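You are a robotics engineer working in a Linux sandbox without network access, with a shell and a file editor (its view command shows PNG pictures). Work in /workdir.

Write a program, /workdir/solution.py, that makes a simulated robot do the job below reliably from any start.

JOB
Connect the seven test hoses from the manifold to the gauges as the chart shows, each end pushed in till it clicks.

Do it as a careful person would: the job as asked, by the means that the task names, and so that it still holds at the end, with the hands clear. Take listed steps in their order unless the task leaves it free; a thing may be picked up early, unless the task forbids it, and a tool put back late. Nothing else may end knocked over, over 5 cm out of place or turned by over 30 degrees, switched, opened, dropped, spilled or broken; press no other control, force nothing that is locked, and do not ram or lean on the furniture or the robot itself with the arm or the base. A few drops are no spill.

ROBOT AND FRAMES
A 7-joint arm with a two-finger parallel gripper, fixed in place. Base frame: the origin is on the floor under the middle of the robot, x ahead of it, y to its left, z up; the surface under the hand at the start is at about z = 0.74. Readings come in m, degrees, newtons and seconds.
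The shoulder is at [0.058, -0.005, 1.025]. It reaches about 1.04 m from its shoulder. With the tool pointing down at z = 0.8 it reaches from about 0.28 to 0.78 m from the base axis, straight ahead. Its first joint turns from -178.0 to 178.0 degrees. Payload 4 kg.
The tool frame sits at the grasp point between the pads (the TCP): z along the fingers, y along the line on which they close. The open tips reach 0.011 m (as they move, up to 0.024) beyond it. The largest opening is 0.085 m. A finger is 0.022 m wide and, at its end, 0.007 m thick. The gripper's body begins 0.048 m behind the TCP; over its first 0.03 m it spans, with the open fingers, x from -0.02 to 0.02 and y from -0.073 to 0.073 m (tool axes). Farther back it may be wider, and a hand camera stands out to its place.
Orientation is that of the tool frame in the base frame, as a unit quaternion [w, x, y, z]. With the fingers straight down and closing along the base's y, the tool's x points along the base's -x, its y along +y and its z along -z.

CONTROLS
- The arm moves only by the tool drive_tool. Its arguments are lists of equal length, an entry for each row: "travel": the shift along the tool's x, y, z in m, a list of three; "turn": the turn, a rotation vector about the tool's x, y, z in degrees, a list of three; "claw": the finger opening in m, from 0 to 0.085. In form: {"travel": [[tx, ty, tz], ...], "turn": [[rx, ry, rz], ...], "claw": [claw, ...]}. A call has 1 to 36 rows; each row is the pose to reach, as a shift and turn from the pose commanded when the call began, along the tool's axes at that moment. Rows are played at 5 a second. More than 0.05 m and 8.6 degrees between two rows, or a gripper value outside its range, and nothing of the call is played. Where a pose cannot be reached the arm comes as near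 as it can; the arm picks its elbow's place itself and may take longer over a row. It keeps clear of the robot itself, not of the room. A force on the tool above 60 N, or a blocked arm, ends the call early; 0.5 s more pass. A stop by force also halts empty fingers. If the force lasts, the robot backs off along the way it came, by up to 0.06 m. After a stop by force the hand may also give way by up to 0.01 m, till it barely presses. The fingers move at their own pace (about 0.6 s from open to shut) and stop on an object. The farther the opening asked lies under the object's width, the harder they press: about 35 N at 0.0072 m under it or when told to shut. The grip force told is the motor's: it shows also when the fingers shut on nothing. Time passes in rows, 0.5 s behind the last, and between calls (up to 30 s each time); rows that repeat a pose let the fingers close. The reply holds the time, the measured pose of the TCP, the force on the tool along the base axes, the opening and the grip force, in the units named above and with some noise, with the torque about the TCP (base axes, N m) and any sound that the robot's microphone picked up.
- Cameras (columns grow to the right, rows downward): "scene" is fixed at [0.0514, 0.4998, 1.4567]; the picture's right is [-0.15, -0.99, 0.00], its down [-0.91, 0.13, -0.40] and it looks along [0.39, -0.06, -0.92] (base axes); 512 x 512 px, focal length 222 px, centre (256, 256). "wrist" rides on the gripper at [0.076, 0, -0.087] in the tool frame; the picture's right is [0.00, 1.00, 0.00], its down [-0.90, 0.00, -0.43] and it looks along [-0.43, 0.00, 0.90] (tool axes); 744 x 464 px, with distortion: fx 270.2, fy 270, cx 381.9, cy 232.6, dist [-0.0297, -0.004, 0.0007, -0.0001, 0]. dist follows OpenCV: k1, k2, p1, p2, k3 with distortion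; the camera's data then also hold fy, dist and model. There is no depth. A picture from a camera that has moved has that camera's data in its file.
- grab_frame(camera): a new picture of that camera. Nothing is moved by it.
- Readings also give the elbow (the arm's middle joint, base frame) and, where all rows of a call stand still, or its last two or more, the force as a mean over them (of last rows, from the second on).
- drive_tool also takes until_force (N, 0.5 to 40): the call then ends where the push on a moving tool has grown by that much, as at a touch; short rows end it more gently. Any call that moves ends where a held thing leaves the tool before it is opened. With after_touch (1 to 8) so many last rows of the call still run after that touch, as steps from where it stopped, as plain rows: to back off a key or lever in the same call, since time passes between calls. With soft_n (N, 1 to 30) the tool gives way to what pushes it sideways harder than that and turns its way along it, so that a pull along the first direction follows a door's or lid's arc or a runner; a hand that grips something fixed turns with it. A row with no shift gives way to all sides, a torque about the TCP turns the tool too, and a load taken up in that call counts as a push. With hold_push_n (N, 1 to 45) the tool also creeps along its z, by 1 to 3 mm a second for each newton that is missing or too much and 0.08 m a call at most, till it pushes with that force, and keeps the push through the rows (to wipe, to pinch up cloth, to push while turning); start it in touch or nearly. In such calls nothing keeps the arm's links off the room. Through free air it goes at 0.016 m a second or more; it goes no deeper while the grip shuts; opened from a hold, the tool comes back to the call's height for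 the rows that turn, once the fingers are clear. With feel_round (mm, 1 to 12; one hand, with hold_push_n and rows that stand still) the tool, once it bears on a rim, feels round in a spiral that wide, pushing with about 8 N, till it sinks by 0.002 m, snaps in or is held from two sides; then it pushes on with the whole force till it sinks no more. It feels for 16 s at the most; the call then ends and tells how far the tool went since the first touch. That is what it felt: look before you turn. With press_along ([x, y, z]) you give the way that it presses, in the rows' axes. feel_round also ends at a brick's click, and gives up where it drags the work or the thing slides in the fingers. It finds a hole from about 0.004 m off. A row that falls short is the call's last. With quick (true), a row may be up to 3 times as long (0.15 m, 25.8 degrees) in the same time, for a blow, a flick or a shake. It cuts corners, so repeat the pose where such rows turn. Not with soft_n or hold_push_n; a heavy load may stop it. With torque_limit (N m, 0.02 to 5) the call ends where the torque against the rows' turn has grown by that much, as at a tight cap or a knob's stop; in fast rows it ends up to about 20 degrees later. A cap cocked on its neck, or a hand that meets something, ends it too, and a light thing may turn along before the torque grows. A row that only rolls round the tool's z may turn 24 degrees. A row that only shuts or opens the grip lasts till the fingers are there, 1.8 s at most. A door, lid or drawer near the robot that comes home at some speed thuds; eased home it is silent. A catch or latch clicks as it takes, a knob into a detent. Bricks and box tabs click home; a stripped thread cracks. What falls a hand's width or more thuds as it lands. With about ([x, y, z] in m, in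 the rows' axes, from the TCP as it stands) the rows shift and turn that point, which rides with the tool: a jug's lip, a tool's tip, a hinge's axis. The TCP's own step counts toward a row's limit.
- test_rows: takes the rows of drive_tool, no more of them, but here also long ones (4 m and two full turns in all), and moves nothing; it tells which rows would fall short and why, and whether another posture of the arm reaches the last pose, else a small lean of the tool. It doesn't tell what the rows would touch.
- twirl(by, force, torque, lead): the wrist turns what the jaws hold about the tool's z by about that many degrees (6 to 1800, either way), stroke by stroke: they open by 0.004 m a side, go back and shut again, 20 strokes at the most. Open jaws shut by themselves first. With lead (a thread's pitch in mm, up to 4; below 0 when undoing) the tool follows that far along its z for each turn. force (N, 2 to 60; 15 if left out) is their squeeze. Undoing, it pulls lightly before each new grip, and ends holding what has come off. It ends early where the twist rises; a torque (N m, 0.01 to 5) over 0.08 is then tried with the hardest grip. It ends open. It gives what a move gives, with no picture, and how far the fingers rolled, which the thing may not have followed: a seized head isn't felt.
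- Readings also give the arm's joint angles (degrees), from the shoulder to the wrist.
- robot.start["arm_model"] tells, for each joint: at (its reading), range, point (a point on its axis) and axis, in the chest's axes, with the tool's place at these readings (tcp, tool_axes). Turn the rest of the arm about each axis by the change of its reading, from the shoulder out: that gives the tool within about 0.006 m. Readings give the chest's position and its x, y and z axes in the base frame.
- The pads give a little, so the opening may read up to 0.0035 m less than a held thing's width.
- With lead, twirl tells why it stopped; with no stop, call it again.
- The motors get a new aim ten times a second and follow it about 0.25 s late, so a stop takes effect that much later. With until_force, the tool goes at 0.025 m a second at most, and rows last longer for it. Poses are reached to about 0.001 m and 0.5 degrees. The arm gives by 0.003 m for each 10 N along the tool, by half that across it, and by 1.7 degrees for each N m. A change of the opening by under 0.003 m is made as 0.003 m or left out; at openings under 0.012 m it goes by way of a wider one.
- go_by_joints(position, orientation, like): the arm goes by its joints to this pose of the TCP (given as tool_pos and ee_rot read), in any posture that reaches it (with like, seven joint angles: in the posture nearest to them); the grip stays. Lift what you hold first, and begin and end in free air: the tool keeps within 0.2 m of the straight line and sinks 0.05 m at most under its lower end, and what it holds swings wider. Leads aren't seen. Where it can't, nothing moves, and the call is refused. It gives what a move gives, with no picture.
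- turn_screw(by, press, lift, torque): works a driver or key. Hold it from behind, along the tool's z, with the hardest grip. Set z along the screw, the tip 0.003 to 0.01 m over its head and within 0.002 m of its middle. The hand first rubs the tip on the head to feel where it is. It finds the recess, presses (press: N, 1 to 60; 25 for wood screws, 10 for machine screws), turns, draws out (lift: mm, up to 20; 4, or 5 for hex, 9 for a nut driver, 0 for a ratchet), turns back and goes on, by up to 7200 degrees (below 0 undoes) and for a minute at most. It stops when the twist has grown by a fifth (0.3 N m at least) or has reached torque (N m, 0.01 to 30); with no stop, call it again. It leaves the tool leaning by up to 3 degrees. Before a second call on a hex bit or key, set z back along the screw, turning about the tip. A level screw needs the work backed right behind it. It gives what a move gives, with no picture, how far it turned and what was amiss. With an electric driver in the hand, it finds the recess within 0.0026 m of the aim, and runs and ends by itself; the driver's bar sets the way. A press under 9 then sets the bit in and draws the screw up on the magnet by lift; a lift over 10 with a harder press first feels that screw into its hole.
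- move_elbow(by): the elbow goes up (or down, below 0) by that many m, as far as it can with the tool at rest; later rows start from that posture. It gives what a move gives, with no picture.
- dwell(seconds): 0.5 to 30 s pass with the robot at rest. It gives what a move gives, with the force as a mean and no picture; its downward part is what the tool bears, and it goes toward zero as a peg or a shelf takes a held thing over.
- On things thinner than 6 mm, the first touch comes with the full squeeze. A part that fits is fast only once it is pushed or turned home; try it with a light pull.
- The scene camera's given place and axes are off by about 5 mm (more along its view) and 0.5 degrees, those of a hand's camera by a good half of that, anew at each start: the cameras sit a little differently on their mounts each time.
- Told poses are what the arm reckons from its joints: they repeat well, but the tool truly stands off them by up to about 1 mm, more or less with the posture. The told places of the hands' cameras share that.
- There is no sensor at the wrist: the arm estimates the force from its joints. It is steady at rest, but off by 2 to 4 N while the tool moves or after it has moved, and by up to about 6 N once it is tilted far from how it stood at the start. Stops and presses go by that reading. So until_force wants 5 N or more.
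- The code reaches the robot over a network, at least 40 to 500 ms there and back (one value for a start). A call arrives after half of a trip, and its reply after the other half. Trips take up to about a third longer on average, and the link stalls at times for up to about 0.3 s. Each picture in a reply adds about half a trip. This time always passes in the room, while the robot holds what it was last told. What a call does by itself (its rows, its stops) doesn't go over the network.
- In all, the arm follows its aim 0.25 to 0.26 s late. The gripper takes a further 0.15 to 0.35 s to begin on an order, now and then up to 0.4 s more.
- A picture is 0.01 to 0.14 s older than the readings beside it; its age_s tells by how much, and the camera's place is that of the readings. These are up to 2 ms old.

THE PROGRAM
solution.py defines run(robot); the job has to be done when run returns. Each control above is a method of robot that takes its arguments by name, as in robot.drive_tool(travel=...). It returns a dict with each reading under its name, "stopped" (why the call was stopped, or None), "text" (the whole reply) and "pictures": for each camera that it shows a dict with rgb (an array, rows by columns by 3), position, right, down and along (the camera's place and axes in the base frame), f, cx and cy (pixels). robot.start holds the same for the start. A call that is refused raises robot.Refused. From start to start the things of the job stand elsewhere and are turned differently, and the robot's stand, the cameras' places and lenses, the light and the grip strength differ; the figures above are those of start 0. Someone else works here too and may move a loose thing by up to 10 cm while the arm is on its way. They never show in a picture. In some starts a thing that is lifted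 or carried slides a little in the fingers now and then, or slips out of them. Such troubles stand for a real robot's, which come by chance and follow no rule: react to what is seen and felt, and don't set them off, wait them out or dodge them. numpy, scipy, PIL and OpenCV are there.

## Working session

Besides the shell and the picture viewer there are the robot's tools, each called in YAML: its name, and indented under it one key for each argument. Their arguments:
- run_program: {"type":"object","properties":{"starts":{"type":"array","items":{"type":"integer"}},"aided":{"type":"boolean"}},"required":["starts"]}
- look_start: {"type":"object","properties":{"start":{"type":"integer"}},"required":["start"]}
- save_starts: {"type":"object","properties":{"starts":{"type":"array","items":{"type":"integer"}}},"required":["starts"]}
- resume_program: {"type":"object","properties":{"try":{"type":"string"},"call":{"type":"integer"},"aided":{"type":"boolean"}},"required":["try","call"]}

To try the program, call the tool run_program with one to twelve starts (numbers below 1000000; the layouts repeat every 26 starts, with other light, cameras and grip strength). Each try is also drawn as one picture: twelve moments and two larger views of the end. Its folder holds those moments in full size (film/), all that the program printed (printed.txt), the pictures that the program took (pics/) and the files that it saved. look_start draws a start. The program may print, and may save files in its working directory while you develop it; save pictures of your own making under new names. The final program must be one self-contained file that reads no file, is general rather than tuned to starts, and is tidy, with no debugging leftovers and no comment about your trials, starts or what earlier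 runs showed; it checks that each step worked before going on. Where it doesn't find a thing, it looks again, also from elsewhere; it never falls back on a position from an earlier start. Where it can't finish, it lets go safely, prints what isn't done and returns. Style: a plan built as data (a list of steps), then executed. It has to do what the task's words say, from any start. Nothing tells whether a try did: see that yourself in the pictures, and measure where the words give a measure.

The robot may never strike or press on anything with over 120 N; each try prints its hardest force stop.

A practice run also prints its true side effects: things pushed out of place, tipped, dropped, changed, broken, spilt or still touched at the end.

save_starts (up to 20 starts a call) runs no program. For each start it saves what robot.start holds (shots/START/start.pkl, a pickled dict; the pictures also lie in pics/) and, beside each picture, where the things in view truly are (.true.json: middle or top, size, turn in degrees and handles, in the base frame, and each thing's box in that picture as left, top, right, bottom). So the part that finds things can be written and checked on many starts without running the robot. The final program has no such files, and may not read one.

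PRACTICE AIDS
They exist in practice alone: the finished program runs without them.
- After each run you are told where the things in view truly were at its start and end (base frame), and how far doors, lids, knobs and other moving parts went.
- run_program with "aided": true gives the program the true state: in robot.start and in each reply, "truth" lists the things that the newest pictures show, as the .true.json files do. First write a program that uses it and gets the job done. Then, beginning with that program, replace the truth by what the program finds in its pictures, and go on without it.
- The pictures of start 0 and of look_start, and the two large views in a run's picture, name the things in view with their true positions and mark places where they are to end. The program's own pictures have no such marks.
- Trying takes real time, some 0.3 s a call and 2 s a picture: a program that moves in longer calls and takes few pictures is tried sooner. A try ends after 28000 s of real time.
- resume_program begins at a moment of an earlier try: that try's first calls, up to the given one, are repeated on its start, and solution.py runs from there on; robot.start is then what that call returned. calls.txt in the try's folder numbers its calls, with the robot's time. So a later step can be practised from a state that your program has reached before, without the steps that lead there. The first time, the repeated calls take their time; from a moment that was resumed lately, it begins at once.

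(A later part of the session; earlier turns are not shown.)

```bash
cd /workdir && cat src/i_hands.py
```

```text
# ---------------------------------------------------------------- handling hoses

# A handle is a plug, or a stretch of hose at some length along it.
Choice = namedtuple("Choice", "cost handle grasp along")
# A stop is a place (bench frame) for the held handle, or for the tip that hangs from it. A firm one is met exactly.
Stop = namedtuple("Stop", "place hanging firm", defaults=(False, False))
LANE = -0.08
LEASH = 0.215
SNAG = 12
# The grasps that are weighed up, as choices for each field with the best one first.
PLUG_GRASPS = Grasp(np.radians([56, 66, 45, 35, 20, 10, 0, -10]),
                    np.radians([0, -8, 8, -16, 16, -30, 30, -45, 45, -60, 60, -90, 90, -120, 120, -150, 150, 180]),
                    (0, -0.0012), (0.028, 0.023), [1])
HOSE_GRASPS = Grasp(np.radians([0, 20, -20, 40, -40, 55, -55]), np.radians([0, -30, 30]),
                    (0.014, 0.006, -0.001, -0.0037), (0.045, 0.028, 0.018), [1, -1])


def hose_needed(ferrule, plug):
    """The length of hose that joins an upright ferrule to a held plug without a sharp bend."""
    span = plug.centre - 0.055 * plug.way - (ferrule + 0.03 * UP)
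    bends = np.arccos(np.clip([unit(span)[..., 2], dot(unit(span), plug.way)], -1, 1))
    return np.linalg.norm(span, axis=-1) + 0.06 + 0.006 * (bends ** 2).sum(0)


class Handler:
    """Picks hoses up, carries them and lays them down."""

    def __init__(self, mover):
        self.arm, self.mover, self.random = mover.arm, mover, mover.random
        self.colour = self.held = self.along = None
        self.curl, self.far_end = 0.0, None

    @property
    def room(self):
        return self.mover.room

    @property
    def bench(self):
        return self.room.bench

    @property
    def anchor(self):
        """The port in which the other end of the held hose is seated, or None."""
        return next(iter(self.room.anchors(self.colour)), None)

    def grasp_costs(self, poses, claw, hoses):
        """What speaks against coming down to tool poses and shutting the fingers there."""
        cost = np.full(len(poses.p), np.inf)
        fits = (self.room.gaps(poses, claw, [])[0] > 0.0005) & (self.mover.reach(poses) < 0.73) & (poses.R[:, 2, 2] < -0.3)
        if fits.any():
            poses = pick_out(poses, fits)
            stages = [(0, claw), (0, claw - 0.01), (0.012, claw), (0.03, claw), (0.06, claw)]
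            solid, fingers, body = np.min([self.room.gaps(shifted(poses, rise * UP), opening, hoses)
                                           for rise, opening in stages], 0)
            strain = np.maximum(*(self.mover.postures(shifted(poses, rise * UP))[1] for rise in (0, 0.06)))
            cost[fits] = (np.where(solid > 0.0005, strain, np.inf) + 500 * over(0.004, fingers) + 100 * over(0.005, body)
                          + 3 * abs(poses.R[:, 2, 1]))
        return cost

    def taking_costs(self, plugs):
        """What would speak against taking plugs that come to rest about as given."""
        hoses = self.room.others(self.colour)
        costs = [np.min([extra + self.grasp_costs(grasp_pose(plugs._replace(way=plugs.way @ turn(UP, veer)),
                                                             SQUARE._replace(tilt=np.radians(tilt))), SQUARE.claw, hoses)
                         for tilt, extra in ((56, 0), (45, 0.2), (35, 1.2))], 0) for veer in (-30, 0, 30)]
        return np.minimum(costs, 4).mean(0)

    def best_grasp(self, colour, handle, along):
        options = PLUG_GRASPS if along is None else HOSE_GRASPS
        hoses, own, choices = self.room.others(colour), without(self.room.hoses[colour], handle), []
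        for claw in options.claw:
            grasps = Grasp(*combinations(*options._replace(claw=claw)))
            poses = grasp_pose(handle, grasps)
            _, fingers, body = np.min([self.room.gaps(shifted(poses, rise * UP), claw, [own]) for rise in (0, 0.015)], 0)
            steep = np.interp(np.degrees(grasps.tilt), [20, 35, 45], [1.6, 0.5, 0]) * (along is None)
            cost = (self.grasp_costs(poses, claw, hoses) + 500 * over(0.004, fingers) + np.minimum(40 * over(0.005, body), 1)
                    + 0.8 * abs(grasps.tilt - options.tilt[0]) + steep + 0.5 * np.log(options.claw[0] / claw)
                    + (250 if along is None else 50) * (options.depth[0] - grasps.depth))
            k = cost.argmin()
            choices.append(Choice(cost[k], handle, Grasp(*(values[k] for values in grasps)), along))
        return self.cheapest(choices, 0)

    def cheapest(self, choices, chance):
        """The best of the choices; by chance another one gets its turn."""
        return min(choices, key=lambda choice: choice.cost + chance * self.random.random(),
                   default=Choice(np.inf, None, None, None))

    def plug_grasp(self, colour, chance):
        """The best grasp on a free plug of a hose."""
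        return self.cheapest([self.best_grasp(colour, settled(plug), None) for plug in self.room.hoses[colour].plugs], chance)

    def hose_grasp(self, colour, chance):
        """The best grasp on a well seen stretch of the hose itself; at a slant to it where there is no other."""
        hose, choices = self.room.hoses[colour], []
        points, ways = hose.points.copy(), np.gradient(hose.points, axis=0)
        lying = points[:, 2] < TABLE + 0.012
        points[lying, 2], ways[lying, 2] = TABLE + 0.003, 0
        first, wanted = (23, 0.19) if self.room.anchors(colour) else (6, 0.26)
        ways[:0 if self.room.anchors(colour) else len(ways) // 2] *= -1
        for slant in (0, 30, -30, 55, -55):
            for k in range(first, len(points) - 6, 3):
                if hose.seen[k - 2:k + 3].min() > 0.3 and hose.seen[:k].mean() > 0.3:
                    handle = Plug(points[k], turn(UP, slant) @ unit(ways[k]), 0)
                    choice = self.best_grasp(colour, handle, HOSE_LENGTH * k / (len(points) - 1))
                    doubt = 2 * over(0.7, hose.seen[k - 4:k + 5].mean()) + abs(slant) / 30
                    choices.append(choice._replace(cost=choice.cost + 8 * abs(choice.along - wanted) + doubt))
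            if slant <= 0 and self.cheapest(choices, 0).cost < 7:
                break
        return self.cheapest(choices, chance)

    def pick(self, colour, choice, pictures):
        """Shut the fingers on a hose as chosen, after a last look at it."""
        arm, (_, handle, grasp, along) = self.arm, choice
        self.mover.travel(shifted(grasp_pose(handle, grasp), 0.06 * UP))
        picture = arm.look()
        arm.aim = picture.tool
        if along is None:
            handle = fit_plug(pictures + [picture], colour, handle, 0.5, 300)
            in_view = picture.shows(picture.project(handle.centre + np.outer([-0.03, 0, 0.02], handle.way))).all()
            if in_view and fit_plug([picture], colour, handle, 0.15).score < 0.55 * handle.score:
                raise Setback(f"the {colour} plug is no longer where it was")
            handle = settled(handle)
        pose = grasp_pose(handle, grasp)
        pose = shifted(pose, over(0.0005, self.room.gaps(stacked([pose]), grasp.claw, [])[0][0]) * UP)
        arm.move(shifted(pose, 0.025 * UP), claw=grasp.claw)
        if arm.feel(-(0.025 if along is None else 0.027) * UP, 8, 0.004) and arm.pose.p[2] > pose.p[2] + 0.002:
            raise Setback("the fingers came down on something")
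        held = in_tool(handle, arm.pose)
        arm.move(claw=0.003 if along is not None and self.room.anchors(colour) else 0, rest=1)
        least, most = (0.0125, 0.0195) if along is None else (0.0015, 0.006)
        if not least < arm.opening < most or arm.reply["grip_force"] < 1.5:
            self.room.misses.append(handle.centre)
            raise Setback(f"the fingers did not get hold of the {colour} hose")
        self.colour, self.held, self.along = colour, held, along
        points = self.room.hoses[colour].points
        self.curl = np.clip((points.mean(0) - handle.centre) @ pose.R[:, 1] / 0.018, -1, 1)
        nearest = np.linalg.norm(points - handle.centre + 0.025 * handle.way, axis=1).argmin()
        self.far_end = points[0 if nearest > len(points) / 2 else -1]

    def spot_costs(self, spots):
        """What speaks against a free plug coming to rest at spots on the bench."""
        x, y, _ = np.moveaxis(self.bench.local(spots), -1, 0)
        cost = (np.minimum(250 * over(TABLE_EDGE + 0.025, y), 10) + ((abs(x) < 0.19) & (y > -0.045)) * (1.5 + 2 * (y > 0.15))
                + 40 * over(0.04, hose_gap(spots, self.room.others(self.colour)))
                + 30 * over(abs(np.linalg.norm(spots[..., :2], axis=-1) - 0.52), 0.2))
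        for port in self.room.seated:
            cost += 60 * over(0.045, np.linalg.norm((spots - self.bench.ports[port])[..., :2], axis=-1))
        return cost

    def sprung(self, port, bends, ways, farther=0.0, veer=0.0):
        """Where a hose that bends one way out of a port draws its free plug, when that is left another way from it."""
        radius = 0.18 + 0.022 * dot(bends, ways)[..., None] + farther
        return at_height(self.bench.ports[port], 0.014) + radius * unit(ways + 0.15 * bends + veer * np.cross(UP, ways))

    def way_costs(self, port, bends, ways):
        """What speaks against leaving a free plug these ways from the port of its hose's other end."""
        root = at_height(self.bench.ports[port], 0.008)
        cost = np.mean([self.spot_costs(self.sprung(port, bends, ways, farther, veer))
                        for farther in (-0.035, 0, 0.035) for veer in (-0.3, -0.1, 0.1, 0.3)], 0)
        lines = root + np.linspace(0.02, 0.18, 20)[:, None] * ways[:, None]
        for hose in self.room.others(self.colour):
            cost += 0.7 * (hose_gap(lines, [guessed(at_height(hose.points, 0.008))]).min(1) < 0.006)
        x, y, _ = self.bench.local(root + LEASH * ways).T
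        barred = (abs(x) < 0.21) & (y > -0.065) | (y < TABLE_EDGE + 0.04) | (y > 0.17)
        return cost + 0.3 * (1 - dot(bends, ways)) + 50 * over(-0.095, y) + np.where(barred, np.inf, 0)

    def leashed_places(self):
        """Poses in which the held plug of a seated hose could be laid down, and what speaks against them."""
        radius, bearing, skew = combinations([0.2, 0.24], np.radians(np.arange(0, 360, 6)), np.radians([-25, 0, 25]))
        centres = at_height(self.bench.ports[self.anchor], 0.0075) + radius[:, None] * heading(bearing)
        cost = self.way_costs(self.anchor, self.room.bends[self.anchor], heading(bearing)) + self.spot_costs(centres)
        return Plug(centres, heading(bearing + skew), 1), cost + 2 * abs(skew)

    def side_places(self, aside):
        """Poses in which the held handle could be laid down beside the fixtures, and what speaks against them."""
        side, x, y, bearing = combinations([-1, 1], np.arange(0.21, 0.45, 0.03), np.arange(-0.09, 0.23, 0.03),
                                           np.radians(np.arange(0, 360, 15)))
        plugs = Plug(at_height(self.bench.world(np.c_[side * x, y, y]), 0.0075), heading(bearing), 1)
        ahead = 0.02 if self.along is None else 0.07
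        lines = plugs.centre[:, None] + np.linspace(ahead, -self.laid_length(), 12)[:, None] * plugs.way[:, None]
        x, y, _ = np.moveaxis(self.bench.local(lines), -1, 0)
        cost = (50 * over(0.04, hose_gap(lines, self.room.others(self.colour))).mean(1) + 40 * over(-0.02, y[:, 4:]).max(1)
                + 20 * over(np.linalg.norm(lines[:, -1, :2], axis=1), 0.68) + aside * 15 * over(0.06, y).mean(1))
        cost[((abs(x) < 0.2) & (y > -0.05) | (abs(x) > 0.46) | (y < -0.11) | (y > 0.24)).any(1)] = np.inf
        return plugs, cost

    def resting_place(self, aside, chance):
        """Where the held handle can be laid flat and taken well again."""
        arm, reach = self.arm, self.mover.reach
        plugs, cost = self.side_places(aside) if self.anchor is None else self.leashed_places()
        laying = holding(self.held, tip_of(plugs) + 0.012 * UP, plugs.way, UP)
        taken = plugs if self.along is None else Plug(plugs.centre - self.laid_length() * plugs.way, -plugs.way, 1)
        cost += 2 * np.linalg.norm(plugs.centre - arm.pose.p, axis=1) + chance * self.random.random(len(cost))
        cost[(reach(laying) > 0.71) | (abs(reach(grasp_pose(taken, SQUARE)) - 0.485) > 0.225)] = np.inf
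        best = np.argsort(cost)[:600]
        cost = cost[best] + self.grasp_costs(pick_out(laying, best), 0.024, self.room.others(self.colour))
        best, cost = best[np.argsort(cost)[:150]], np.sort(cost)[:150]
        cost += (0.5 if aside else 1.5) * self.taking_costs(Plug(taken.centre[best], taken.way[best], 1))
        if not np.isfinite(cost.min()):
            raise Setback("there is no place to lay a hose down")
        return Plug(plugs.centre[best[cost.argmin()]], plugs.way[best[cost.argmin()]], 1)

    def hanging_tip(self, axes):
        """Where the far tip of a lifted hose hangs, from the TCP. Its curl sets it off to one side."""
        centre, way = axes @ self.held.centre, axes @ self.held.way
        if self.along is not None:
            return centre - self.tail() * UP
        under = unit(axes[..., 2] - way * dot(axes[..., 2], way)[:, None])
        off = unit((unit((under - way) * [1, 1, 0]) + 0.7 * self.curl * axes[..., 1]) * [1, 1, 0])
        far = 0.062 + 0.03 * np.minimum(np.linalg.norm(way[:, :2], axis=1, keepdims=True), 0.7)
        return centre + far * off - (0.348 + 0.06 * way[:, 2:]) * UP

    def tail(self):
        """How much of a loose hose hangs from the fingers when they lift it."""
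        return HOSE_LENGTH if self.along is None else 0.02 + max(HOSE_LENGTH - self.along, self.along)

    def laid_length(self):
        return 0.7 * self.tail()

    def stop_poses(self, stop, axes, count=70):
        """Poses for a stop with the hand turned about as given, their postures and what speaks against them."""
        room, random, place = self.room, self.random, self.bench.world(stop.place)
        size = np.linspace(0, 1, count)[:, None]
        axes = Rotation.from_rotvec(0.5 * size * random.normal(0, 1, (count, 3))).as_matrix() @ axes
        stray = size * random.normal(0, 0.05, (count, 1)) * self.mover.inward(place) * (not stop.firm)
        poses = Pose(place + stray - (self.hanging_tip(axes) if stop.hanging else axes @ self.held.centre), axes)
        taut = 0
        if self.anchor is not None:
            lead, root = (self.along or HOSE_LENGTH + 0.02) - 0.03, room.ferrule(self.anchor)
            span = poses.p + axes @ self.held.centre - root
            poses = shifted(poses, -over(np.linalg.norm(span, axis=1, keepdims=True), lead - 0.015) * unit(span))
            taut = 60 * over(hose_needed(root, in_base(self.held, poses)), lead - 0.035)
        q, strain = self.mover.postures(poses)
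        solid, *soft = room.gaps(poses, self.arm.opening, room.others(self.colour))
        return poses, q, (strain + taut + 30 * np.linalg.norm(stray, axis=1) + 60 * over(0.02, np.min(soft, 0))
                          + 6 * over(axes[:, 2, 2], -0.55) + np.where(solid < 0.008, np.inf, 0))

    def carry(self, stops, goal):
        """Go by way of the stops to a pose, turning the hand on the way as arm and hose allow."""
        arm, last = self.arm, (stacked([goal]), *self.mover.postures(stacked([goal])))
        shares = np.minimum(np.linspace(0, 1, len(stops) + 1)[1:, None] * len(stops) / max(len(stops) - 2, 1), 1)
        turns = arm.joints.forward(arm.posture + shares * (last[1][0] - arm.posture))[1]
        layers = [self.stop_poses(stop, axes) for stop, axes in zip(stops, turns)] + [last]
        totals, before, ways = np.zeros(1), arm.posture[None], [[]]
        for _, q, cost in layers:
            steps = totals + np.square(q[:, None] - before) @ [1, 1, 1, 1, 1, 2, 0.5]
            totals, before = steps.min(1) + cost, q
            ways = [ways[parent] + [k] for k, parent in enumerate(steps.argmin(1))]
        if not np.isfinite(totals.min()):
            raise Setback("there is no way to carry a hose")
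        snags = []
        for (poses, q, _), k in zip(layers, ways[totals.argmin()]):
            snags.append(arm.glide(pick_out(poses, k), q[k], None if self.anchor is None else SNAG))
            if arm.opening < 0.001:
                raise Setback("a hose slipped out of the fingers")
            if sum(snags) > 2 or snags[-1] and len(snags) == len(layers):
                raise Setback("a hose is caught on something")

    def place_of(self, pose):
        return self.bench.local(in_base(self.held, pose).centre)

    def landing_stops(self, landing):
        """Stops that lift the hose till it hangs, lead it around the fixtures and set its far tip on a spot."""
        def within(point, radius, front):
            x, y, z = self.bench.local(point)
            return np.array([np.clip(x, -0.38, 0.38), max(y - 1.15 * over(np.linalg.norm(point[:2]), radius), front), z])

        x, y, z = within(in_base(self.held, self.arm.pose).centre, 0.76, -0.06)
        stops = [Stop([x, y, max(z, 0.5 * self.tail())])]
        x, y, _ = lift_off = within(self.far_end, 0.68, LANE)
        corners = [[np.sign(x) * max(abs(x), 0.25) if y > -0.05 else x, y], landing[:2]]
        if corners[0][0] * landing[0] < 0.21 * abs(corners[0][0]):
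            corners[1:1] = [[np.clip(u, -0.24, 0.24), LANE] for u, v in corners if v > -0.05]
        path = [lift_off[:2]]
        for corner in corners:
            legs = int(np.ceil(np.linalg.norm(corner - path[-1]) / 0.22 - 0.1))
            path += list(np.linspace(path[-1], corner, legs + 1)[1:])
        stops += [Stop([x, y, -0.03], True)] + [Stop([*point, 0.035], True) for point in path[:-1]]
        return stops + [Stop([*landing[:2], height], True, True) for height in (0.025, -0.02)]

    def arching_stops(self, end):
        """Stops that lead the held end of a seated hose between a place and the space above the seated end."""
        root = self.bench.local(self.bench.ports[self.anchor])
        if abs(end[0]) < 0.205 and end[1] > -0.03:
            return [Stop([*end[:2], 0.2]), Stop([*(0.35 * root + 0.65 * end)[:2], 0.275]), Stop([root[0], -0.02, 0.295])]
        return [Stop([(0.2 * root + 0.8 * end)[0], end[1] if end[1] > 0 else min(end[1], LANE), 0.16]),
                Stop([(0.6 * root + 0.4 * end)[0], min(end[1], -0.06) if end[1] < 0 else 0, 0.26])]

    def carry_to(self, goal, landing):
        """Carry the held handle to a pose. The far end of a loose hose is left at the landing (bench frame)."""
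        here, there = self.place_of(self.arm.pose), self.place_of(goal)
        if self.anchor is not None:
            return self.carry(self.arching_stops(here) + self.arching_stops(there)[::-1], goal)
        stops, middle = self.landing_stops(landing), 0.6 * there + 0.4 * landing
        self.far_end = at_height(self.bench.world(landing), 0.008)
        self.carry(stops + [Stop([*middle[:2], 0.4 * self.tail() + 0.6 * there[2]])], goal)

    def lay_down(self, aside=False, chance=0):
        """Lay the held hose down so that it can be taken well, perhaps aside for later."""
        arm, room = self.arm, self.room
        arm.feel(0.035 * UP, 2 * SNAG, 0.005)
        plug = self.resting_place(aside, chance)
        self.carry_to(holding(self.held, tip_of(plug) + 0.03 * UP, plug.way, UP),
                      self.bench.local(plug.centre - self.laid_length() * plug.way))
        arm.feel(-0.03 * UP, 6, 0.005)
        room.hoses[self.colour] = (guessed(np.linspace(self.far_end, plug.centre, 40)) if self.anchor is None
                                   else trailing(room.ferrule(self.anchor), plug.centre))
        self.let_go(0.024)
        arm.move(shifted(arm.aim, 0.06 * UP))

    def combing_line(self):
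        """Where the hand can slide over the table away from the seated end of the held hose: a pose and a shift."""
        bench, room, root = self.bench, self.room, self.room.ferrule(self.anchor)
        near, bearing, skew = combinations([0.06, 0.08, 0.11, 0.14, 0.18], np.radians(np.arange(0, 360, 10)),
                                           np.radians(np.arange(-75, 76, 15)))
        starts = at_height(root, FINGERTIP + 0.0015) + near[:, None] * heading(bearing)
        shifts = at_height(root, FINGERTIP + 0.0015) + 0.255 * heading(bearing + skew) - starts
        axes = tilted(np.sign(self.held.way[0]) * unit(shifts), np.zeros(len(near)))
        ends = bench.local(starts + shifts)
        cost = (40 * over(np.hypot(near, 0.11) + 0.04, self.along) + 50 * over(LANE, ends[:, 1])
                + 40 * over(0.06, hose_gap(starts + shifts, room.others(self.colour))) + abs(skew)
                - 0.5 * heading(bearing + skew) @ room.bends[self.anchor])
        cost[(abs(ends[:, 0]) < 0.22) & (ends[:, 1] > -0.06) | (ends[:, 1] > 0.18)] = np.inf
        for share in np.linspace(0, 1, 5):
            cost[room.solid_gap(starts + share * shifts) < 0.025] = np.inf
        best = np.argsort(cost)[:60]
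        cost = cost[best] + np.max([self.grasp_costs(Pose(starts[best] + share * shifts[best], axes[best]), 0.012,
                                                     room.others(self.colour)) for share in (0, 0.3, 0.6, 1)], 0)
        if not np.isfinite(cost.min()):
            raise Setback("there is no room to draw a hose out")
        k = best[cost.argmin()]
        return Pose(starts[k], axes[k]), shifts[k]

    def comb(self):
        """Let a hose that is seated at one end run through the fingers, which draws its free plug out onto the table."""
        arm, root = self.arm, self.room.ferrule(self.anchor)
        start, shift = self.combing_line()
        here, there = self.place_of(arm.pose), self.place_of(start)
        self.carry([Stop([*place[:2], 0.2]) for place in (here, there)], shifted(start, 0.05 * UP))
        arm.feel(-0.053 * UP, 8, 0.005)
        arm.move(shifted(arm.aim, 0.0015 * UP), claw=0.009, rest=2)
        arm.feel(shift, 12, 0.01)
        self.room.hoses[self.colour] = trailing(root, at_height(arm.pose.p, 0.008))
        self.let_go()
        arm.move(shifted(arm.aim, 0.08 * UP))

    def give_up(self):
        """Open the fingers on a hose that cannot be laid down, and note where it is to be looked for."""
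        below = at_height(self.arm.pose.p, 0)
        self.room.hoses[self.colour] = (guessed(below + 0.07 * heading(np.linspace(0, 2 * np.pi, 40))) if self.anchor is None
                                        else trailing(self.room.ferrule(self.anchor), below))
        self.let_go()

    def let_go(self, claw=READY):
        self.colour = self.held = self.along = None
        self.arm.move(claw=claw, rest=1)
```

```bash
cd /workdir && cat src/j_plugger.py src/k_job.py
```

```text
# ---------------------------------------------------------------- plugging in

# How the hand is set off while it pushes, in mm along its lean and beside it.
WIGGLE = ((0, 0), (2.5, 0), (-2.5, 0), (0, 1.5), (0, -1.5), (4.5, 0), (-4.5, 0))


class Plugger(Handler):
    """Brings held plugs into ports and pushes them home."""

    def __init__(self, mover):
        super().__init__(mover)
        self.squints = [0.0]

    @property
    def leans(self):
        return heading(self.bench.yaw + np.radians(np.arange(80, 281, 10)))

    def crowding(self, poses):
        """How near the hand comes at tool poses to the room and to the limits of the arm."""
        solid, fingers, body = self.room.gaps(poses, 0.02, self.room.others(self.colour))
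        return (self.mover.postures(poses)[1] + 600 * over(0.004, solid) + 200 * over(0.005, fingers)
                + 70 * over(0.02, body))

    def drawn_back(self, pose, shift):
        """A pose moved by as much of a shift as reach and room allow."""
        poses = stacked([shifted(pose, share * shift) for share in np.linspace(0, 1, 7)])
        cost = self.crowding(poses) + 2000 * over(0.001, self.room.gaps(poses, 0.022, [])[0])
        return pick_out(poses, np.r_[0, np.cumsum(cost[1:] - np.clip(cost[0], 0, 3) - 2)].argmin())

    def lean_costs(self, port, leans, holds):
        """What speaks against the hand leaning these ways at a port, for a plug that it holds as given."""
        room, top, hoses = self.room, self.bench.ports[port], self.room.others(self.colour)
        at_port = [self.crowding(holding(held, top - depth * UP, -UP, leans))
                   for held, depth in ((holds, 0.007), (holds, -0.05), (pushing_grip(), 0.012))]
        before = self.crowding(holding(holds, top + 0.012 * UP + 0.05 * leans, -UP, leans))
        sight = top + 0.02 * UP + np.linspace(0.03, 0.12, 10)[:, None, None] * (leans + 0.3 * UP)
        hidden = over(0.008, np.minimum(room.solid_gap(sight), hose_gap(sight, hoses))).max(0)
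        return np.max(at_port, 0) + 0.3 * np.minimum(before, 4) + 200 * hidden

    def lean_toward(self, port, other):
        """The best lean at one port of a hose whose other end is seated."""
        ports, leans = self.bench.ports, self.leans
        cost = self.lean_costs(port, leans, self.held) + 1.5 * over(leans @ unit(ports[other] - ports[port]), 0)
        if cost.min() > 15:
            raise Setback(f"the hand has no room at port {PORTS[port]}")
        return leans[cost.argmin()]

    def holds_well(self, slack):
        """Whether the hand holds a plug so that it has about as much room at the ports as with the best hold."""
        if self.along is not None or self.held.way[2] < np.cos(np.radians(57)):
            return False
        best = Plug(PAD, np.array([np.cos(SQUARE.tilt), 0, np.sin(SQUARE.tilt)]), 1)
        now, at_best = (min(self.lean_costs(port, self.leans, holds).min() for port in ENDS[self.colour] if port != self.anchor)
                        for holds in (self.held, best))
        return now < at_best + slack

    def first_port(self):
        """For a loose hose: the port for the held plug, the lean there, and where the far end is left (bench frame)."""
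        bench, options = self.bench, []
        lean, bearing = combinations(np.arange(len(self.leans)), np.radians(np.arange(0, 360, 5)))
        leans, ways = self.leans[lean], heading(bearing)
        bends = self.curl * np.cross(leans, UP)
        for port in ENDS[self.colour]:
            cost = self.lean_costs(port, self.leans, self.held)
            if cost.min() > 15:
                raise Setback(f"the hand has no room at port {PORTS[port]}")
            spots = bench.local(bench.ports[port] + LEASH * ways)
            cost = (cost[lean] - cost.min() + self.way_costs(port, bends, ways) + 2 * over(dot(leans, ways), -0.3)
                    + np.linalg.norm(spots - self.place_of(self.arm.pose), axis=1) + (port >= 7) * 0.2 * (4 - abs(port - 10)))
            best = np.argsort(cost)[:60]
            aside = np.cross(UP, ways[best])
            pointing = unit(unit(ways[best] + 0.8 * np.clip(2 * dot(leans[best], aside), -1, 1)[:, None] * aside) - 0.35 * UP)
            cost = cost[best] + 0.7 * self.taking_costs(Plug(self.sprung(port, bends[best], ways[best]), pointing, 1))
            options.append((cost.min(), port, leans[best[cost.argmin()]], spots[best[cost.argmin()]]))
        return min(options, key=lambda option: option[0])[1:]

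    def port_shift(self, picture, port, lean):
        """How far a port lies off its reckoned place, going by the empty ports that show beside the plug."""
        ports, side, shifts = self.bench.ports, np.cross(UP, lean), []
        for k in np.flatnonzero(np.linalg.norm(ports - ports[port], axis=1) < 0.05):
            uv = None if k in self.room.seated else spot_port(picture, ports[k], 0.004)
            if uv is not None:
                ray = picture.rays(uv)[0]
                shift = picture.position - ports[k] + ray * (ports[k] - picture.position)[2] / ray[2]
                shifts += [shift] * bool(abs(shift @ side) < 0.002)
        if not shifts:
            return np.median(self.squints) * side
        shift = np.mean(shifts, 0)
        self.squints.append(shift @ side)
        return (shift @ side) * side + 0.3 * (shift @ lean) * lean

    def line_up(self, port, lean, known, play):
        """See how the plug sits in the fingers over a port. Gives the place to aim its tip at."""
        arm, top = self.arm, self.bench.ports[port]
        arm.move(holding(known, top + 0.012 * UP, -UP, lean), step=0.015, rest=2)
        picture = arm.look()
        arm.aim = picture.tool
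        self.held = fit_held(picture, known, play)
        if arm.opening < 0.0125:
            raise Setback("the plug is no longer held well")
        return top + self.port_shift(picture, port, lean)

    def depth(self, port):
        return (self.bench.ports[port] - tip_of(in_base(self.held, self.arm.pose)))[2]

    def sweep(self, top, lean, way):
        """Push a hose that lies across a port aside with the plug's nose."""
        arm = self.arm
        arm.move(shifted(arm.aim, 0.006 * UP), holding(self.held, top + 0.014 * way + 0.011 * UP, -UP, lean), step=0.005)
        arm.feel(-0.0092 * UP, 5, 0.002)
        arm.feel(-0.021 * way, 8, 0.004)

    def enter(self, port, lean):
        """Feel for the hole with the plug's tip, always at the likeliest spot that is left."""
        arm, known, side, step = self.arm, self.held, np.cross(UP, lean), 0.00025
        spots = lattice(np.zeros(3), lean, side, 0.007, 0.004, step)
        for play in (0.3, 1.5):
            top = self.line_up(port, lean, known, play)
            belief = (1 + ((spots @ lean / 0.0016) ** 2 + (spots @ side / 0.0005) ** 2) / 3) ** -2.5
            arm.move(holding(self.held, top + 0.007 * UP, -UP, lean), step=0.005, degrees=4)
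            for attempt in range(10):
                spot = spots.reshape(-1, 3)[ndimage.gaussian_filter(belief, 0.0006 / step).argmax()]
                rise = over(self.depth(port), -0.002)
                arm.move(shifted(arm.aim, rise * UP), holding(self.held, top + spot + (rise - self.depth(port)) * UP, -UP, lean), rest=1)
                arm.feel((self.depth(port) - 0.006) * UP, 5, 0.0012)
                if 0.0008 < self.depth(port) < 0.003:
                    arm.feel(-0.006 * UP, 10, 0.001)
                if self.depth(port) > 0.0028:
                    found = arm.aim.R.T @ (top + spot - self.bench.ports[port])
                    self.held = self.held._replace(centre=self.held.centre - found)
                    return
                if self.depth(port) < -0.0028:
                    self.sweep(top, lean, unit((-1) ** attempt * lean + (-1) ** (attempt // 2) * 0.4 * side))
                else:
                    belief *= 1 - 0.9 * np.exp(-0.5 * (np.linalg.norm(spots - spot, axis=-1) / 0.0008) ** 4)
            arm.move(shifted(arm.aim, 0.006 * UP))
        raise Setback(f"the plug did not find port {PORTS[port]}")

    def push(self, port, lean, force, enough=np.inf, wiggles=len(WIGGLE)):
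        """Press the held plug down a port till it clicks or is deep enough. Tells whether it clicked.

        The hand is kept over the port against the arm's give. Where the plug binds, the hand is set off
        in turn to all sides, first against the side to which it strayed.
        """
        arm, clicks = self.arm, self.arm.clicks
        line = holding(self.held, self.bench.ports[port] - self.depth(port) * UP, -UP, lean)
        arm.move(line, degrees=2, rest=2)
        unloaded, sunk, drift, stage = arm.force[2], 0.0, np.zeros(3), 0
        offsets = np.zeros((len(WIGGLE), 3))
        for _ in range(10 + 3 * len(WIGGLE)):
            load, astray = arm.force[2] - unloaded, (line.p - arm.pose.p) * [1, 1, 0]
            if arm.clicks > clicks or self.depth(port) > enough + 0.002:
                break
            if load > force - 2 and np.linalg.norm(astray + offsets[stage]) < 0.001:
                if stage == 0:
                    offsets = 0.001 * np.array(WIGGLE) @ [np.copysign(1, drift @ lean) * lean, np.cross(UP, lean)]
                stage += 1
                if stage == wiggles or self.depth(port) > enough:
                    break
            deeper = np.clip((force - load) / 2000, -0.002, 0.004)
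            drift = (drift + 0.8 * (astray + offsets[stage])) * (1 + deeper / sunk * 0.5 if sunk > 0.005 else 1)
            sunk += deeper
            try:
                arm.move(shifted(line, drift - sunk * UP), step=0.003, rest=2)
            except Setback:
                if arm.clicks == clicks:
                    raise
        arm.move(shifted(line, (arm.pose.p - line.p) * UP), step=0.008)
        return arm.clicks > clicks

    def take_ferrule(self, port, lean, depth):
        """Shut the open fingers on the ferrule of a plug that stands in a port. Tells whether it is there."""
        self.held = pushing_grip()
        self.arm.move(holding(self.held, self.bench.ports[port] - depth * UP, -UP, lean), step=0.01)
        self.arm.move(claw=0, rest=1)
        return 0.006 < self.arm.opening < 0.016

    def seat(self, port, lean, force):
        """Push a plug in as far as it goes easily, then take it by the ferrule and push on its shoulder."""
        if self.push(port, lean, 11, 0.0055):
            return
        depth = min(self.depth(port), 0.007)
        if depth < 0.0045:
            raise Setback(f"the plug sticks at the mouth of port {PORTS[port]}")
        for more in (0, 2):
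            self.arm.move(claw=0.022, rest=1)
            if not self.take_ferrule(port, lean, depth):
                raise Setback(f"the plug did not stay in port {PORTS[port]}")
            if self.push(port, lean, force + more):
                return
        raise Setback(f"the plug did not click in port {PORTS[port]}")

    def way_out(self, pose, lean):
        """The poses by which the open hand gets clear of a plug: back from its hose, then up over the arches."""
        back = self.drawn_back(pose, 0.09 * lean + 0.03 * UP)
        return back, self.drawn_back(back, 0.09 * UP)

    def leave(self, lean):
        """Let go of a seated plug. Where a hose lies over the fingers, they are drawn farther back."""
        arm, (back, above) = self.arm, self.way_out(self.arm.aim, lean)
        self.let_go(0.022)
        arm.move(back)
        if arm.feel(above.p - back.p, SNAG, 0.01):
            arm.move(back, *self.way_out(back, lean))
        arm.move(claw=READY)

    def plug_in(self, force):
        room, bench, anchor = self.room, self.bench, self.anchor
        if anchor is None:
            port, lean, landing = self.first_port()
        else:
            port = sum(ENDS[self.colour]) - anchor
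            lean, landing = self.lean_toward(port, anchor), None
        before = self.drawn_back(holding(self.held, bench.ports[port] + 0.012 * UP, -UP, lean), 0.06 * lean)
        self.carry_to(shifted(before, 0.03 * UP), landing)
        self.arm.move(before)
        self.enter(port, lean)
        self.seat(port, lean, force)
        room.seated[port], room.bends[port], room.misses = self.colour, self.curl * np.cross(lean, UP), []
        room.hoses[self.colour] = (trailing(room.ferrule(port), at_height(bench.world(landing), 0.008)) if anchor is None
                                   else arch(room.ferrule(anchor), room.ferrule(port)))
        self.leave(lean)

    def press_again(self, port, force, wiggles):
        """Come back to a seated plug that its hose may have drawn up a little, and press it home."""
        arm, self.colour, self.held = self.arm, self.room.seated[port], pushing_grip()
        try:
            lean = self.lean_toward(port, sum(ENDS[self.colour]) - port)
            pose = holding(self.held, self.bench.ports[port] - 0.008 * UP, -UP, lean)
            back, above = self.way_out(pose, lean)
            self.mover.travel(above)
            arm.move(back, claw=0.022)
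            try:
                if arm.feel(pose.p - back.p, SNAG, 0.01):
                    raise Setback(f"the fingers met something before port {PORTS[port]}")
                if not self.take_ferrule(port, lean, 0.008) and arm.opening < 0.006:
                    del self.room.seated[port]
                    raise Setback(f"the fingers found no plug in port {PORTS[port]}")
                self.push(port, lean, force, wiggles=wiggles)
            finally:
                self.leave(lean)
        finally:
            self.colour = self.held = None


# ---------------------------------------------------------------- the job

Step = namedtuple("Step", "title action tries")
ROUNDS = 3
TIME_LIMIT = 6000


def gauge_orders():
    """All orders of the hoses in which the gauges that are connected always stand in one unbroken run."""
    colours = sorted(CHART, key=lambda colour: ENDS[colour][1])
    orders = []
    for sides in product((0, -1), repeat=len(colours) - 1):
        rest = list(colours)
        orders.append(([rest.pop(side) for side in sides] + rest)[::-1])
    return orders


class Job:
    def __init__(self, robot):
        self.arm = Arm(robot)
        self.mover = Mover(self.arm)
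        self.finder = Finder(self.mover)
        self.hand = Plugger(self.mover)
        self.setbacks = 0
        self.doubtful = None

    @property
    def room(self):
        return self.mover.room

    def take(self, colour, bias):
        """Take a hose by a plug, or by the hose itself where that is better by more than the bias."""
        hand, pictures = self.hand, self.finder.locate(colour)
        choice = hand.plug_grasp(colour, self.setbacks)
        if choice.cost > bias:
            other = hand.hose_grasp(colour, self.setbacks)
            choice = other if other.cost + bias < choice.cost else choice
        if not np.isfinite(choice.cost):
            raise Setback(f"the {colour} hose cannot be taken")
        hand.pick(colour, choice, pictures)

    def clear_way(self, colour):
        """Lay aside the hoses that hinder this one."""
        for other in self.room.hindering(colour) if not self.room.anchors(colour) else []:
            self.take(other, 1.5 - self.setbacks)
            self.hand.lay_down(aside=True)

    def connect(self, colour, ends):
        """Push plugs of a hose home till so many of its ends are seated."""
        hand = self.hand
        for moves in range(4):
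            if len(self.room.anchors(colour)) >= ends:
                return
            self.take(colour, 2.5 + 3 * moves if moves or self.setbacks % 3 < 2 else -3)
            if hand.holds_well(1.3 + moves):
                hand.plug_in(22 + min(self.setbacks, 3))
            elif hand.along is None or hand.anchor is None:
                hand.lay_down(chance=3 * (moves + self.setbacks))
            else:
                hand.comb()
        if len(self.room.anchors(colour)) < ends:
            raise Setback(f"no plug of the {colour} hose can be taken")

    def finish(self, colour):
        """Seat the second end of a hose, then make sure of the first, at which the hose has pulled meanwhile."""
        self.connect(colour, 2)
        self.hand.press_again(self.room.anchors(colour)[0], 16, 1)

    def check_plugs(self):
        """Press home those plugs that do not seem to be all the way in."""
        if self.doubtful is None:
            self.doubtful = self.finder.doubtful_plugs() if self.room.seated else []
        for port in list(self.doubtful):
            if port in self.room.seated:
                self.hand.press_again(port, 22, len(WIGGLE))
            self.doubtful.remove(port)

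    def recover(self):
        """Get the hand free and into the open after a setback."""
        arm, hand = self.arm, self.hand
        for action in ("lay down", "open", "rise"):
            try:
                if action == "lay down" and hand.held and arm.opening > 0.006 and arm.claw == 0:
                    arm.aim = arm.pose
                    hand.lay_down()
                elif action == "open":
                    hand.give_up() if hand.held else hand.let_go()
                elif action == "rise":
                    arm.move(shifted(arm.aim, over(TABLE + 0.13, arm.aim.p[2]) * UP))
            except Setback:
                continue

    def retire(self):
        """Take the hand up and away from the hoses."""
        if not self.mover.view(self.room.bench.world([0, -0.05, 0.45]), self.room.bench.ports, self.room.bench.ey):
            raise Setback("there is no clear way up")

    def unconnected(self):
        return [colour for colour in CHART if not self.room or len(self.room.anchors(colour)) < 2]

    def preparation(self):
        return [Step("find the bench", self.finder.find_bench, 4),
                Step("find the hoses", partial(self.finder.survey, CHART), 2)]

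    def connections(self):
        """The steps for the hoses that are left, in the order that needs the fewest of them laid aside."""
        hindering = {colour: self.room.hindering(colour) for colour in CHART}
        order = min(gauge_orders(), key=lambda order: len(
            {other for k, colour in enumerate(order) for other in hindering[colour] if other in order[k:]}))
        steps = []
        for colour in order:
            if colour in self.unconnected():
                steps += [Step(f"clear the way for the {colour} hose", partial(self.clear_way, colour), 2),
                          Step(f"plug in one end of the {colour} hose", partial(self.connect, colour, 1), 6),
                          Step(f"plug in both ends of the {colour} hose", partial(self.finish, colour), 8)]
        self.doubtful = None
        return steps + [Step("check the plugs", self.check_plugs, 3), Step("draw the hand back", self.retire, 3)]

    def perform(self, step):
        """Try a step till it has worked. Tells whether it has."""
        for self.setbacks in range(step.tries):
            try:
                if self.arm.pops:
                    self.finder.find_pulled_plugs()
                step.action()
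                return True
            except Setback as setback:
                print(f"{step.title}: {setback}")
                self.recover()
        return False


def run(robot):
    job = Job(robot)
    if all(job.perform(step) for step in job.preparation()):
        for _ in range(ROUNDS):
            plan = job.connections()
            for step in plan:
                if job.arm.reply["time"] < TIME_LIMIT or step is plan[-1]:
                    job.perform(step)
            if not job.unconnected():
                break
    for colour in job.unconnected():
        print(f"Not done: the {colour} hose does not join port {CHART[colour][0]} to gauge {CHART[colour][1]}.")
```

```bash
cd /workdir && cat src/h_finder.py src/e2_grasp.py; cat dev/watches.py | grep -n "lambda r" | head -3; ls runs | tail -30
```

```text
# ---------------------------------------------------------------- looking for things

SURE = 2.15


def trimmed(hose):
    """A hose less the plugs that are in doubt."""
    return hose._replace(plugs=[plug for plug in hose.plugs if plug.score > 0.5])


def end_rating(hose):
    """How sure the free plug of a hose that is seated at one end is: about 1.2 for a true one."""
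    return sum(plug.score + 0.4 * hose.seen[-22:].mean() + 0.25 * hose.seen.mean() for plug in hose.plugs)


class Finder:
    """Keeps the room up to date by looking at it."""

    def __init__(self, mover):
        self.arm, self.mover = mover.arm, mover

    @property
    def room(self):
        return self.mover.room

    @property
    def bench(self):
        return self.room.bench

    def find_bench(self):
        """Find the ports, and from them how the hand camera sits on its mount."""
        arm, mover = self.arm, self.mover
        mover.room = Room(spot_gauge_box(arm.look("scene"))[0])
        overview = mover.view(self.bench.world([0, 0.08, 0.38]), self.bench.ports, self.bench.ey)
        bench, score = match_ports(overview, self.bench) if overview else (None, 0)
        if score < 0.25:
            raise Setback("the ports are not where the gauge box seemed to be")
        mover.room = Room(bench)
        spots = (((-0.1, 0.05, 0.24), (-0.7, 0.7)), ((0, 0.11, 0.22), (0, 1)), ((0.1, 0.05, 0.24), (0.7, 0.7)),
                 ((0, -0.05, 0.26), (0, 1)))
        pictures = [mover.view(bench.world(spot), bench.ports, bench.axes[:, :2] @ facing) for spot, facing in spots]
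        bench, arm.mount = calibrate([overview, *filter(None, pictures)], bench)
        mover.room = Room(bench)
        table = lattice(bench.world([0, 0.05, 0]), bench.ex, bench.ey, 0.4, 0.1, 0.005)
        uv = overview.project(table[abs(bench.local(table)[..., 0]) > 0.2])
        grey = np.median(sample(overview.rgb, uv[overview.shows(uv)]), 0)
        arm.balance = arm.balance * grey.mean() / grey

    def survey(self, colours):
        """Look over both sides of the bench for these loose hoses, and farther out while one is in doubt."""
        bench, found = self.bench, {}
        near = ((0.3, -0.13), (0.18, -0.04), (0.32, 0.04), (0.18, 0.11), (0.3, 0.19))
        far = ((0.42, 0.02), (0.44, 0.17), (0.36, 0.29), (0.22, 0.26))
        for side, spots in ((-1, near[::-1]), (1, near), (1, far), (-1, far)):
            wanted = [colour for colour in colours if spots is not far or rating(found.get(colour)) < SURE]
            pictures = []
            for x, y in spots if wanted else []:
                strip = lattice(bench.world([side * (x + 0.26) / 2, y, 0]), bench.ex, bench.ey, 0.16, 0.08, 0.04)
                pictures += self.mover.views([bench.world([side * x, y, 0.27])], strip.reshape(-1, 3), bench.ey)
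            for colour in wanted:
                hose = find_hose(pictures, colour, bench)
                if rating(hose) > rating(found.get(colour)) and (rating(hose) > 1.9 or hose.plugs[0].score > 0.62):
                    found[colour] = hose
        self.room.hoses.update({colour: trimmed(hose) for colour, hose in found.items()})
        return found

    def refresh(self, pictures, spared):
        """Find again those loose hoses that the pictures no longer show where they were."""
        for colour, hose in list(self.room.hoses.items()):
            if colour != spared and not self.room.anchors(colour):
                seen = np.sum([picture.shows(picture.project(hose.points)) for picture in pictures], 0) > 1
                match = hose_match(pictures, colour, hose.points, unit(np.gradient(hose.points, axis=0)))
                if seen.sum() > 15 and (match[seen] < 0.2).mean() > 0.35:
                    hose = find_hose(pictures, colour, self.bench)
                    if rating(hose) > SURE:
                        self.room.hoses[colour] = trimmed(hose)

    def look_around(self, middle, region, facing, height, radius, count):
        """Pictures of a region from spots on a ring above its middle."""
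        angles = np.arctan2(facing[1], facing[0]) + np.pi / 2 + np.arange(count) * 2 * np.pi / count
        return self.mover.views([*(at_height(middle, height) + radius * heading(angles))], region, facing)

    def locate_loose(self, colour):
        """Find a loose hose where it was last known, else anywhere. Gives the pictures that show it."""
        room, bench = self.room, self.bench
        for height, sure, ceiling in ((0.2, SURE, 0.012), (0.3, SURE, 0.08), (None, None, None), (0.22, 1.75, 0.08)):
            hose = room.hoses.get(colour)
            if height is None:
                self.survey([colour])
            elif hose:
                tips = [tip_of(plug) for plug in hose.plugs]
                middle = np.mean([*tips, hose.points.mean(0)], 0)
                facing = unit(sum(plug.way for plug in hose.plugs) + 0.7 * bench.ey)
                region = np.vstack([hose.points[::8], *tips * 3])
                if not tips:
                    height, region = height + 0.05, np.vstack([region + 0.06 * heading(k * np.pi / 2) for k in range(4)])
                pictures = self.look_around(middle, region, facing, height, 0.4 * height, 2 if height < 0.27 else 3)
                hose = find_hose(pictures, colour, bench, ceiling)
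                if rating(hose) > 1.75:
                    room.hoses[colour] = trimmed(hose)
                if rating(hose) > sure:
                    self.refresh(pictures, colour)
                    return pictures
        raise Setback(f"the {colour} hose was not found")

    def free_ends(self, pictures, colour, port):
        """The ways in which a hose may run from its seated end: as traced from there, and from each plug in sight."""
        hose = follow_hose(pictures, colour, self.room.seated_plug(port), 0.13)
        hoses = [hose._replace(plugs=hose.plugs[1:])]
        for plug in find_plugs(pictures, colour, self.bench)[:2]:
            if 0.03 < np.linalg.norm(plug.centre - self.bench.ports[port]) < 0.39:
                points, seen = trace_hose(pictures, colour, plug.centre - 0.025 * plug.way, -plug.way, 0.13, self.room.ferrule(port))
                hoses.append(Hose(points[::-1], seen[::-1], [plug]))
        return [hose._replace(plugs=[plug for plug in hose.plugs if plug.score > 0.68 or not self.deceptive(plug.centre)])
                for hose in hoses]

    def deceptive(self, point):
        """Whether a plug at a point would be on the fixtures, in the air, or where the fingers have found none before."""
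        return (self.bench.surface(point) > TABLE or point[2] > TABLE + 0.035
                or any(np.linalg.norm(point - miss) < 0.02 for miss in self.room.misses))

    def locate_free_end(self, colour, port):
        """Follow a hose from its seated end to its other plug. Gives the pictures that show it."""
        bench, room, top = self.bench, self.room, self.bench.ports[port]
        end = room.hoses[colour].points[-1]
        away = unit((end - top) * [1, 1, 0])
        side = np.cross(UP, away)
        region = np.array([end + along * away + beside * side for along in (-0.08, 0, 0.08) for beside in (-0.07, 0.07)]
                          + [top, top + 0.12 * UP, (top + end) / 2 + 0.1 * UP])
        pictures = self.mover.views([at_height(end, 0.26) - 0.03 * away + 0.09 * k * side for k in (-1, 1)], region, bench.ey)
        for attempt in range(4):
            hoses = self.free_ends(pictures, colour, port)
            hose = max(hoses, key=end_rating)
            if end_rating(hose) > 0.87 and hose.plugs[0].score > 0.6 - 0.03 * attempt:
                break
            rooted = hoses[0].seen[:25].mean() > 0.35
            hose = hoses[0]._replace(plugs=[])
            if attempt == 3 and not rooted:
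                raise Setback(f"the free end of the {colour} hose was not found")
            if attempt < 3:
                middle = hose.points[-3] if rooted else top + 0.14 * heading(attempt * 2.1 + bench.yaw)
                region = lattice(middle, bench.ex, bench.ey, 0.08, 0.08, 0.08).reshape(-1, 3)
                height = 0.22 + 0.04 * attempt if rooted else 0.36
                pictures = pictures[-4:] + self.look_around(middle, region, heading(bench.yaw + attempt), height, 0.09, 2)
        room.hoses[colour] = hose
        self.refresh(pictures, colour)
        return pictures

    def find_pulled_plugs(self):
        """After plugs were heard to come out, find the ports that have lost them."""
        bench, room = self.bench, self.room
        spots = [bench.world([x, y, 0.33]) for x, y in ((-0.13, -0.06), (0, -0.1), (0.13, -0.06), (0.17, 0.12), (-0.17, 0.12))]
        pictures = self.mover.views(spots, bench.ports, bench.ey)
        holes = {port: sum(spot_port(picture, bench.ports[port], 0.003) is not None for picture in pictures)
                 for port in room.seated}
        for port in sorted(holes, key=holes.get, reverse=True)[:self.arm.pops]:
            if holes[port] > 1:
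                del room.seated[port]
        self.arm.pops = 0

    def doubtful_plugs(self):
        """The ports whose plugs, seen from the side, stand out or do not show."""
        bench, room = self.bench, self.room
        plugs = [(colour, room.seated_plug(port)) for port, colour in room.seated.items()]
        region = np.array([plug.centre for _, plug in plugs])
        spots = bench.world([[side * x, y, 0.19] for side in (-1, 1)
                             for x, y in ((0.08, -0.15), (0.19, -0.11), (0.26, 0.01))[::side]])
        pictures = [self.mover.view(spot, region, spot - region.mean(0), -0.6) for spot in spots]
        rises, scores = plug_rises([*filter(None, pictures)], plugs)
        return [port for port, rise, score in zip(room.seated, rises, scores) if rise > 0.0018 or score < 0.2]

    def locate(self, colour):
        ports = self.room.anchors(colour)
        return self.locate_free_end(colour, ports[0]) if ports else self.locate_loose(colour)


# ---------------------------------------------------------------- grasps

Grasp = namedtuple("Grasp", "tilt roll depth claw flip")
READY = 0.03
FINGERTIP = 0.0244
PAD = np.array([-0.006, 0, 0.021])
SQUARE = Grasp(np.radians(56), 0, 0, 0.028, 1)


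def grasp_pose(plug, grasp):
    """The tool pose that takes a plug by its hexagon, leaning back over the hose. Either may be arrays.

    The depth tells how far the gripping point of the pads lies past the plug's axis.
    """
    tilt, roll, depth, _, flip = (np.asarray(value, float)[..., None] for value in grasp)
    side, up = across(plug.way)
    normal = np.cos(roll) * up + np.sin(roll) * side
    axes = frame(np.sin(tilt) * plug.way - np.cos(tilt) * normal, flip * (np.cos(tilt) * plug.way + np.sin(tilt) * normal))
    return Pose(plug.centre - depth * normal - axes @ PAD, axes)


def settled(plug):
    """A plug that seems to lie flat on the table, laid exactly so."""
    if abs(plug.way[2]) > 0.1 or plug.centre[2] > TABLE + 0.0105:
        return plug
    return Plug(at_height(plug.centre, 0.0075), unit(plug.way * [1, 1, 0]), plug.score)


def in_tool(plug, tool):
    return Plug(tool.R.T @ (plug.centre - tool.p), tool.R.T @ plug.way, plug.score)


def in_base(held, tool):
    return Plug(tool.p + (tool.R @ held.centre[..., None])[..., 0], (tool.R @ held.way[..., None])[..., 0], held.score)


def tip_of(plug):
    return plug.centre + 0.025 * plug.way


def holding(held, tip, way, lean):
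    """The tool pose that puts a held plug's tip at a place, pointing one way, with the hand on the side of lean."""
    axes = frame(way, lean) @ frame(held.way, -UP).T
    return Pose(tip - axes @ tip_of(held), axes)


def pushing_grip():
    """A plug in the tool frame when the fingers are shut on its ferrule, their corners behind the hexagon."""
    way = np.array([np.sin(np.radians(40)), 0, np.cos(np.radians(40))])
    return Plug(np.array([0.011, 0, FINGERTIP]) + 0.012 * way, way, 1.0)


1:watch('find_hose'); watch('calibrate',say=lambda r,*a:str(r[1]*1000)); watch('follow_hose'); watch('free_ends',Finder,lambda r,s,P,c,p:' || '.join('%.2f sn%.2f %s'%(end_rating(h),h.seen.mean(),' '.join(PL(q) for q in h.plugs)) for h in r))
2:watch('fit_held',say=lambda r,*a:HH(r)+' from '+HH(a[1])+' '+TH(a[0].tool)+' M'+LL(in_base(r,a[0].tool).centre))
7:watch('survey',Finder,lambda r,*a:''.join('\n     %s %s'%(c,HO(h)) for c,h in r.items()))
031_start18
031_start19
031_start3
031_start4
031_start7
031_start9
032_start0
032_start11
032_start12
032_start14
032_start17
032_start18
032_start2
032_start20
032_start21
032_start22
032_start5
032_start8
033_start1
033_start10
033_start13
033_start15
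033_start16
033_start19
033_start23
033_start3
033_start4
033_start6
033_start7
033_start9
```

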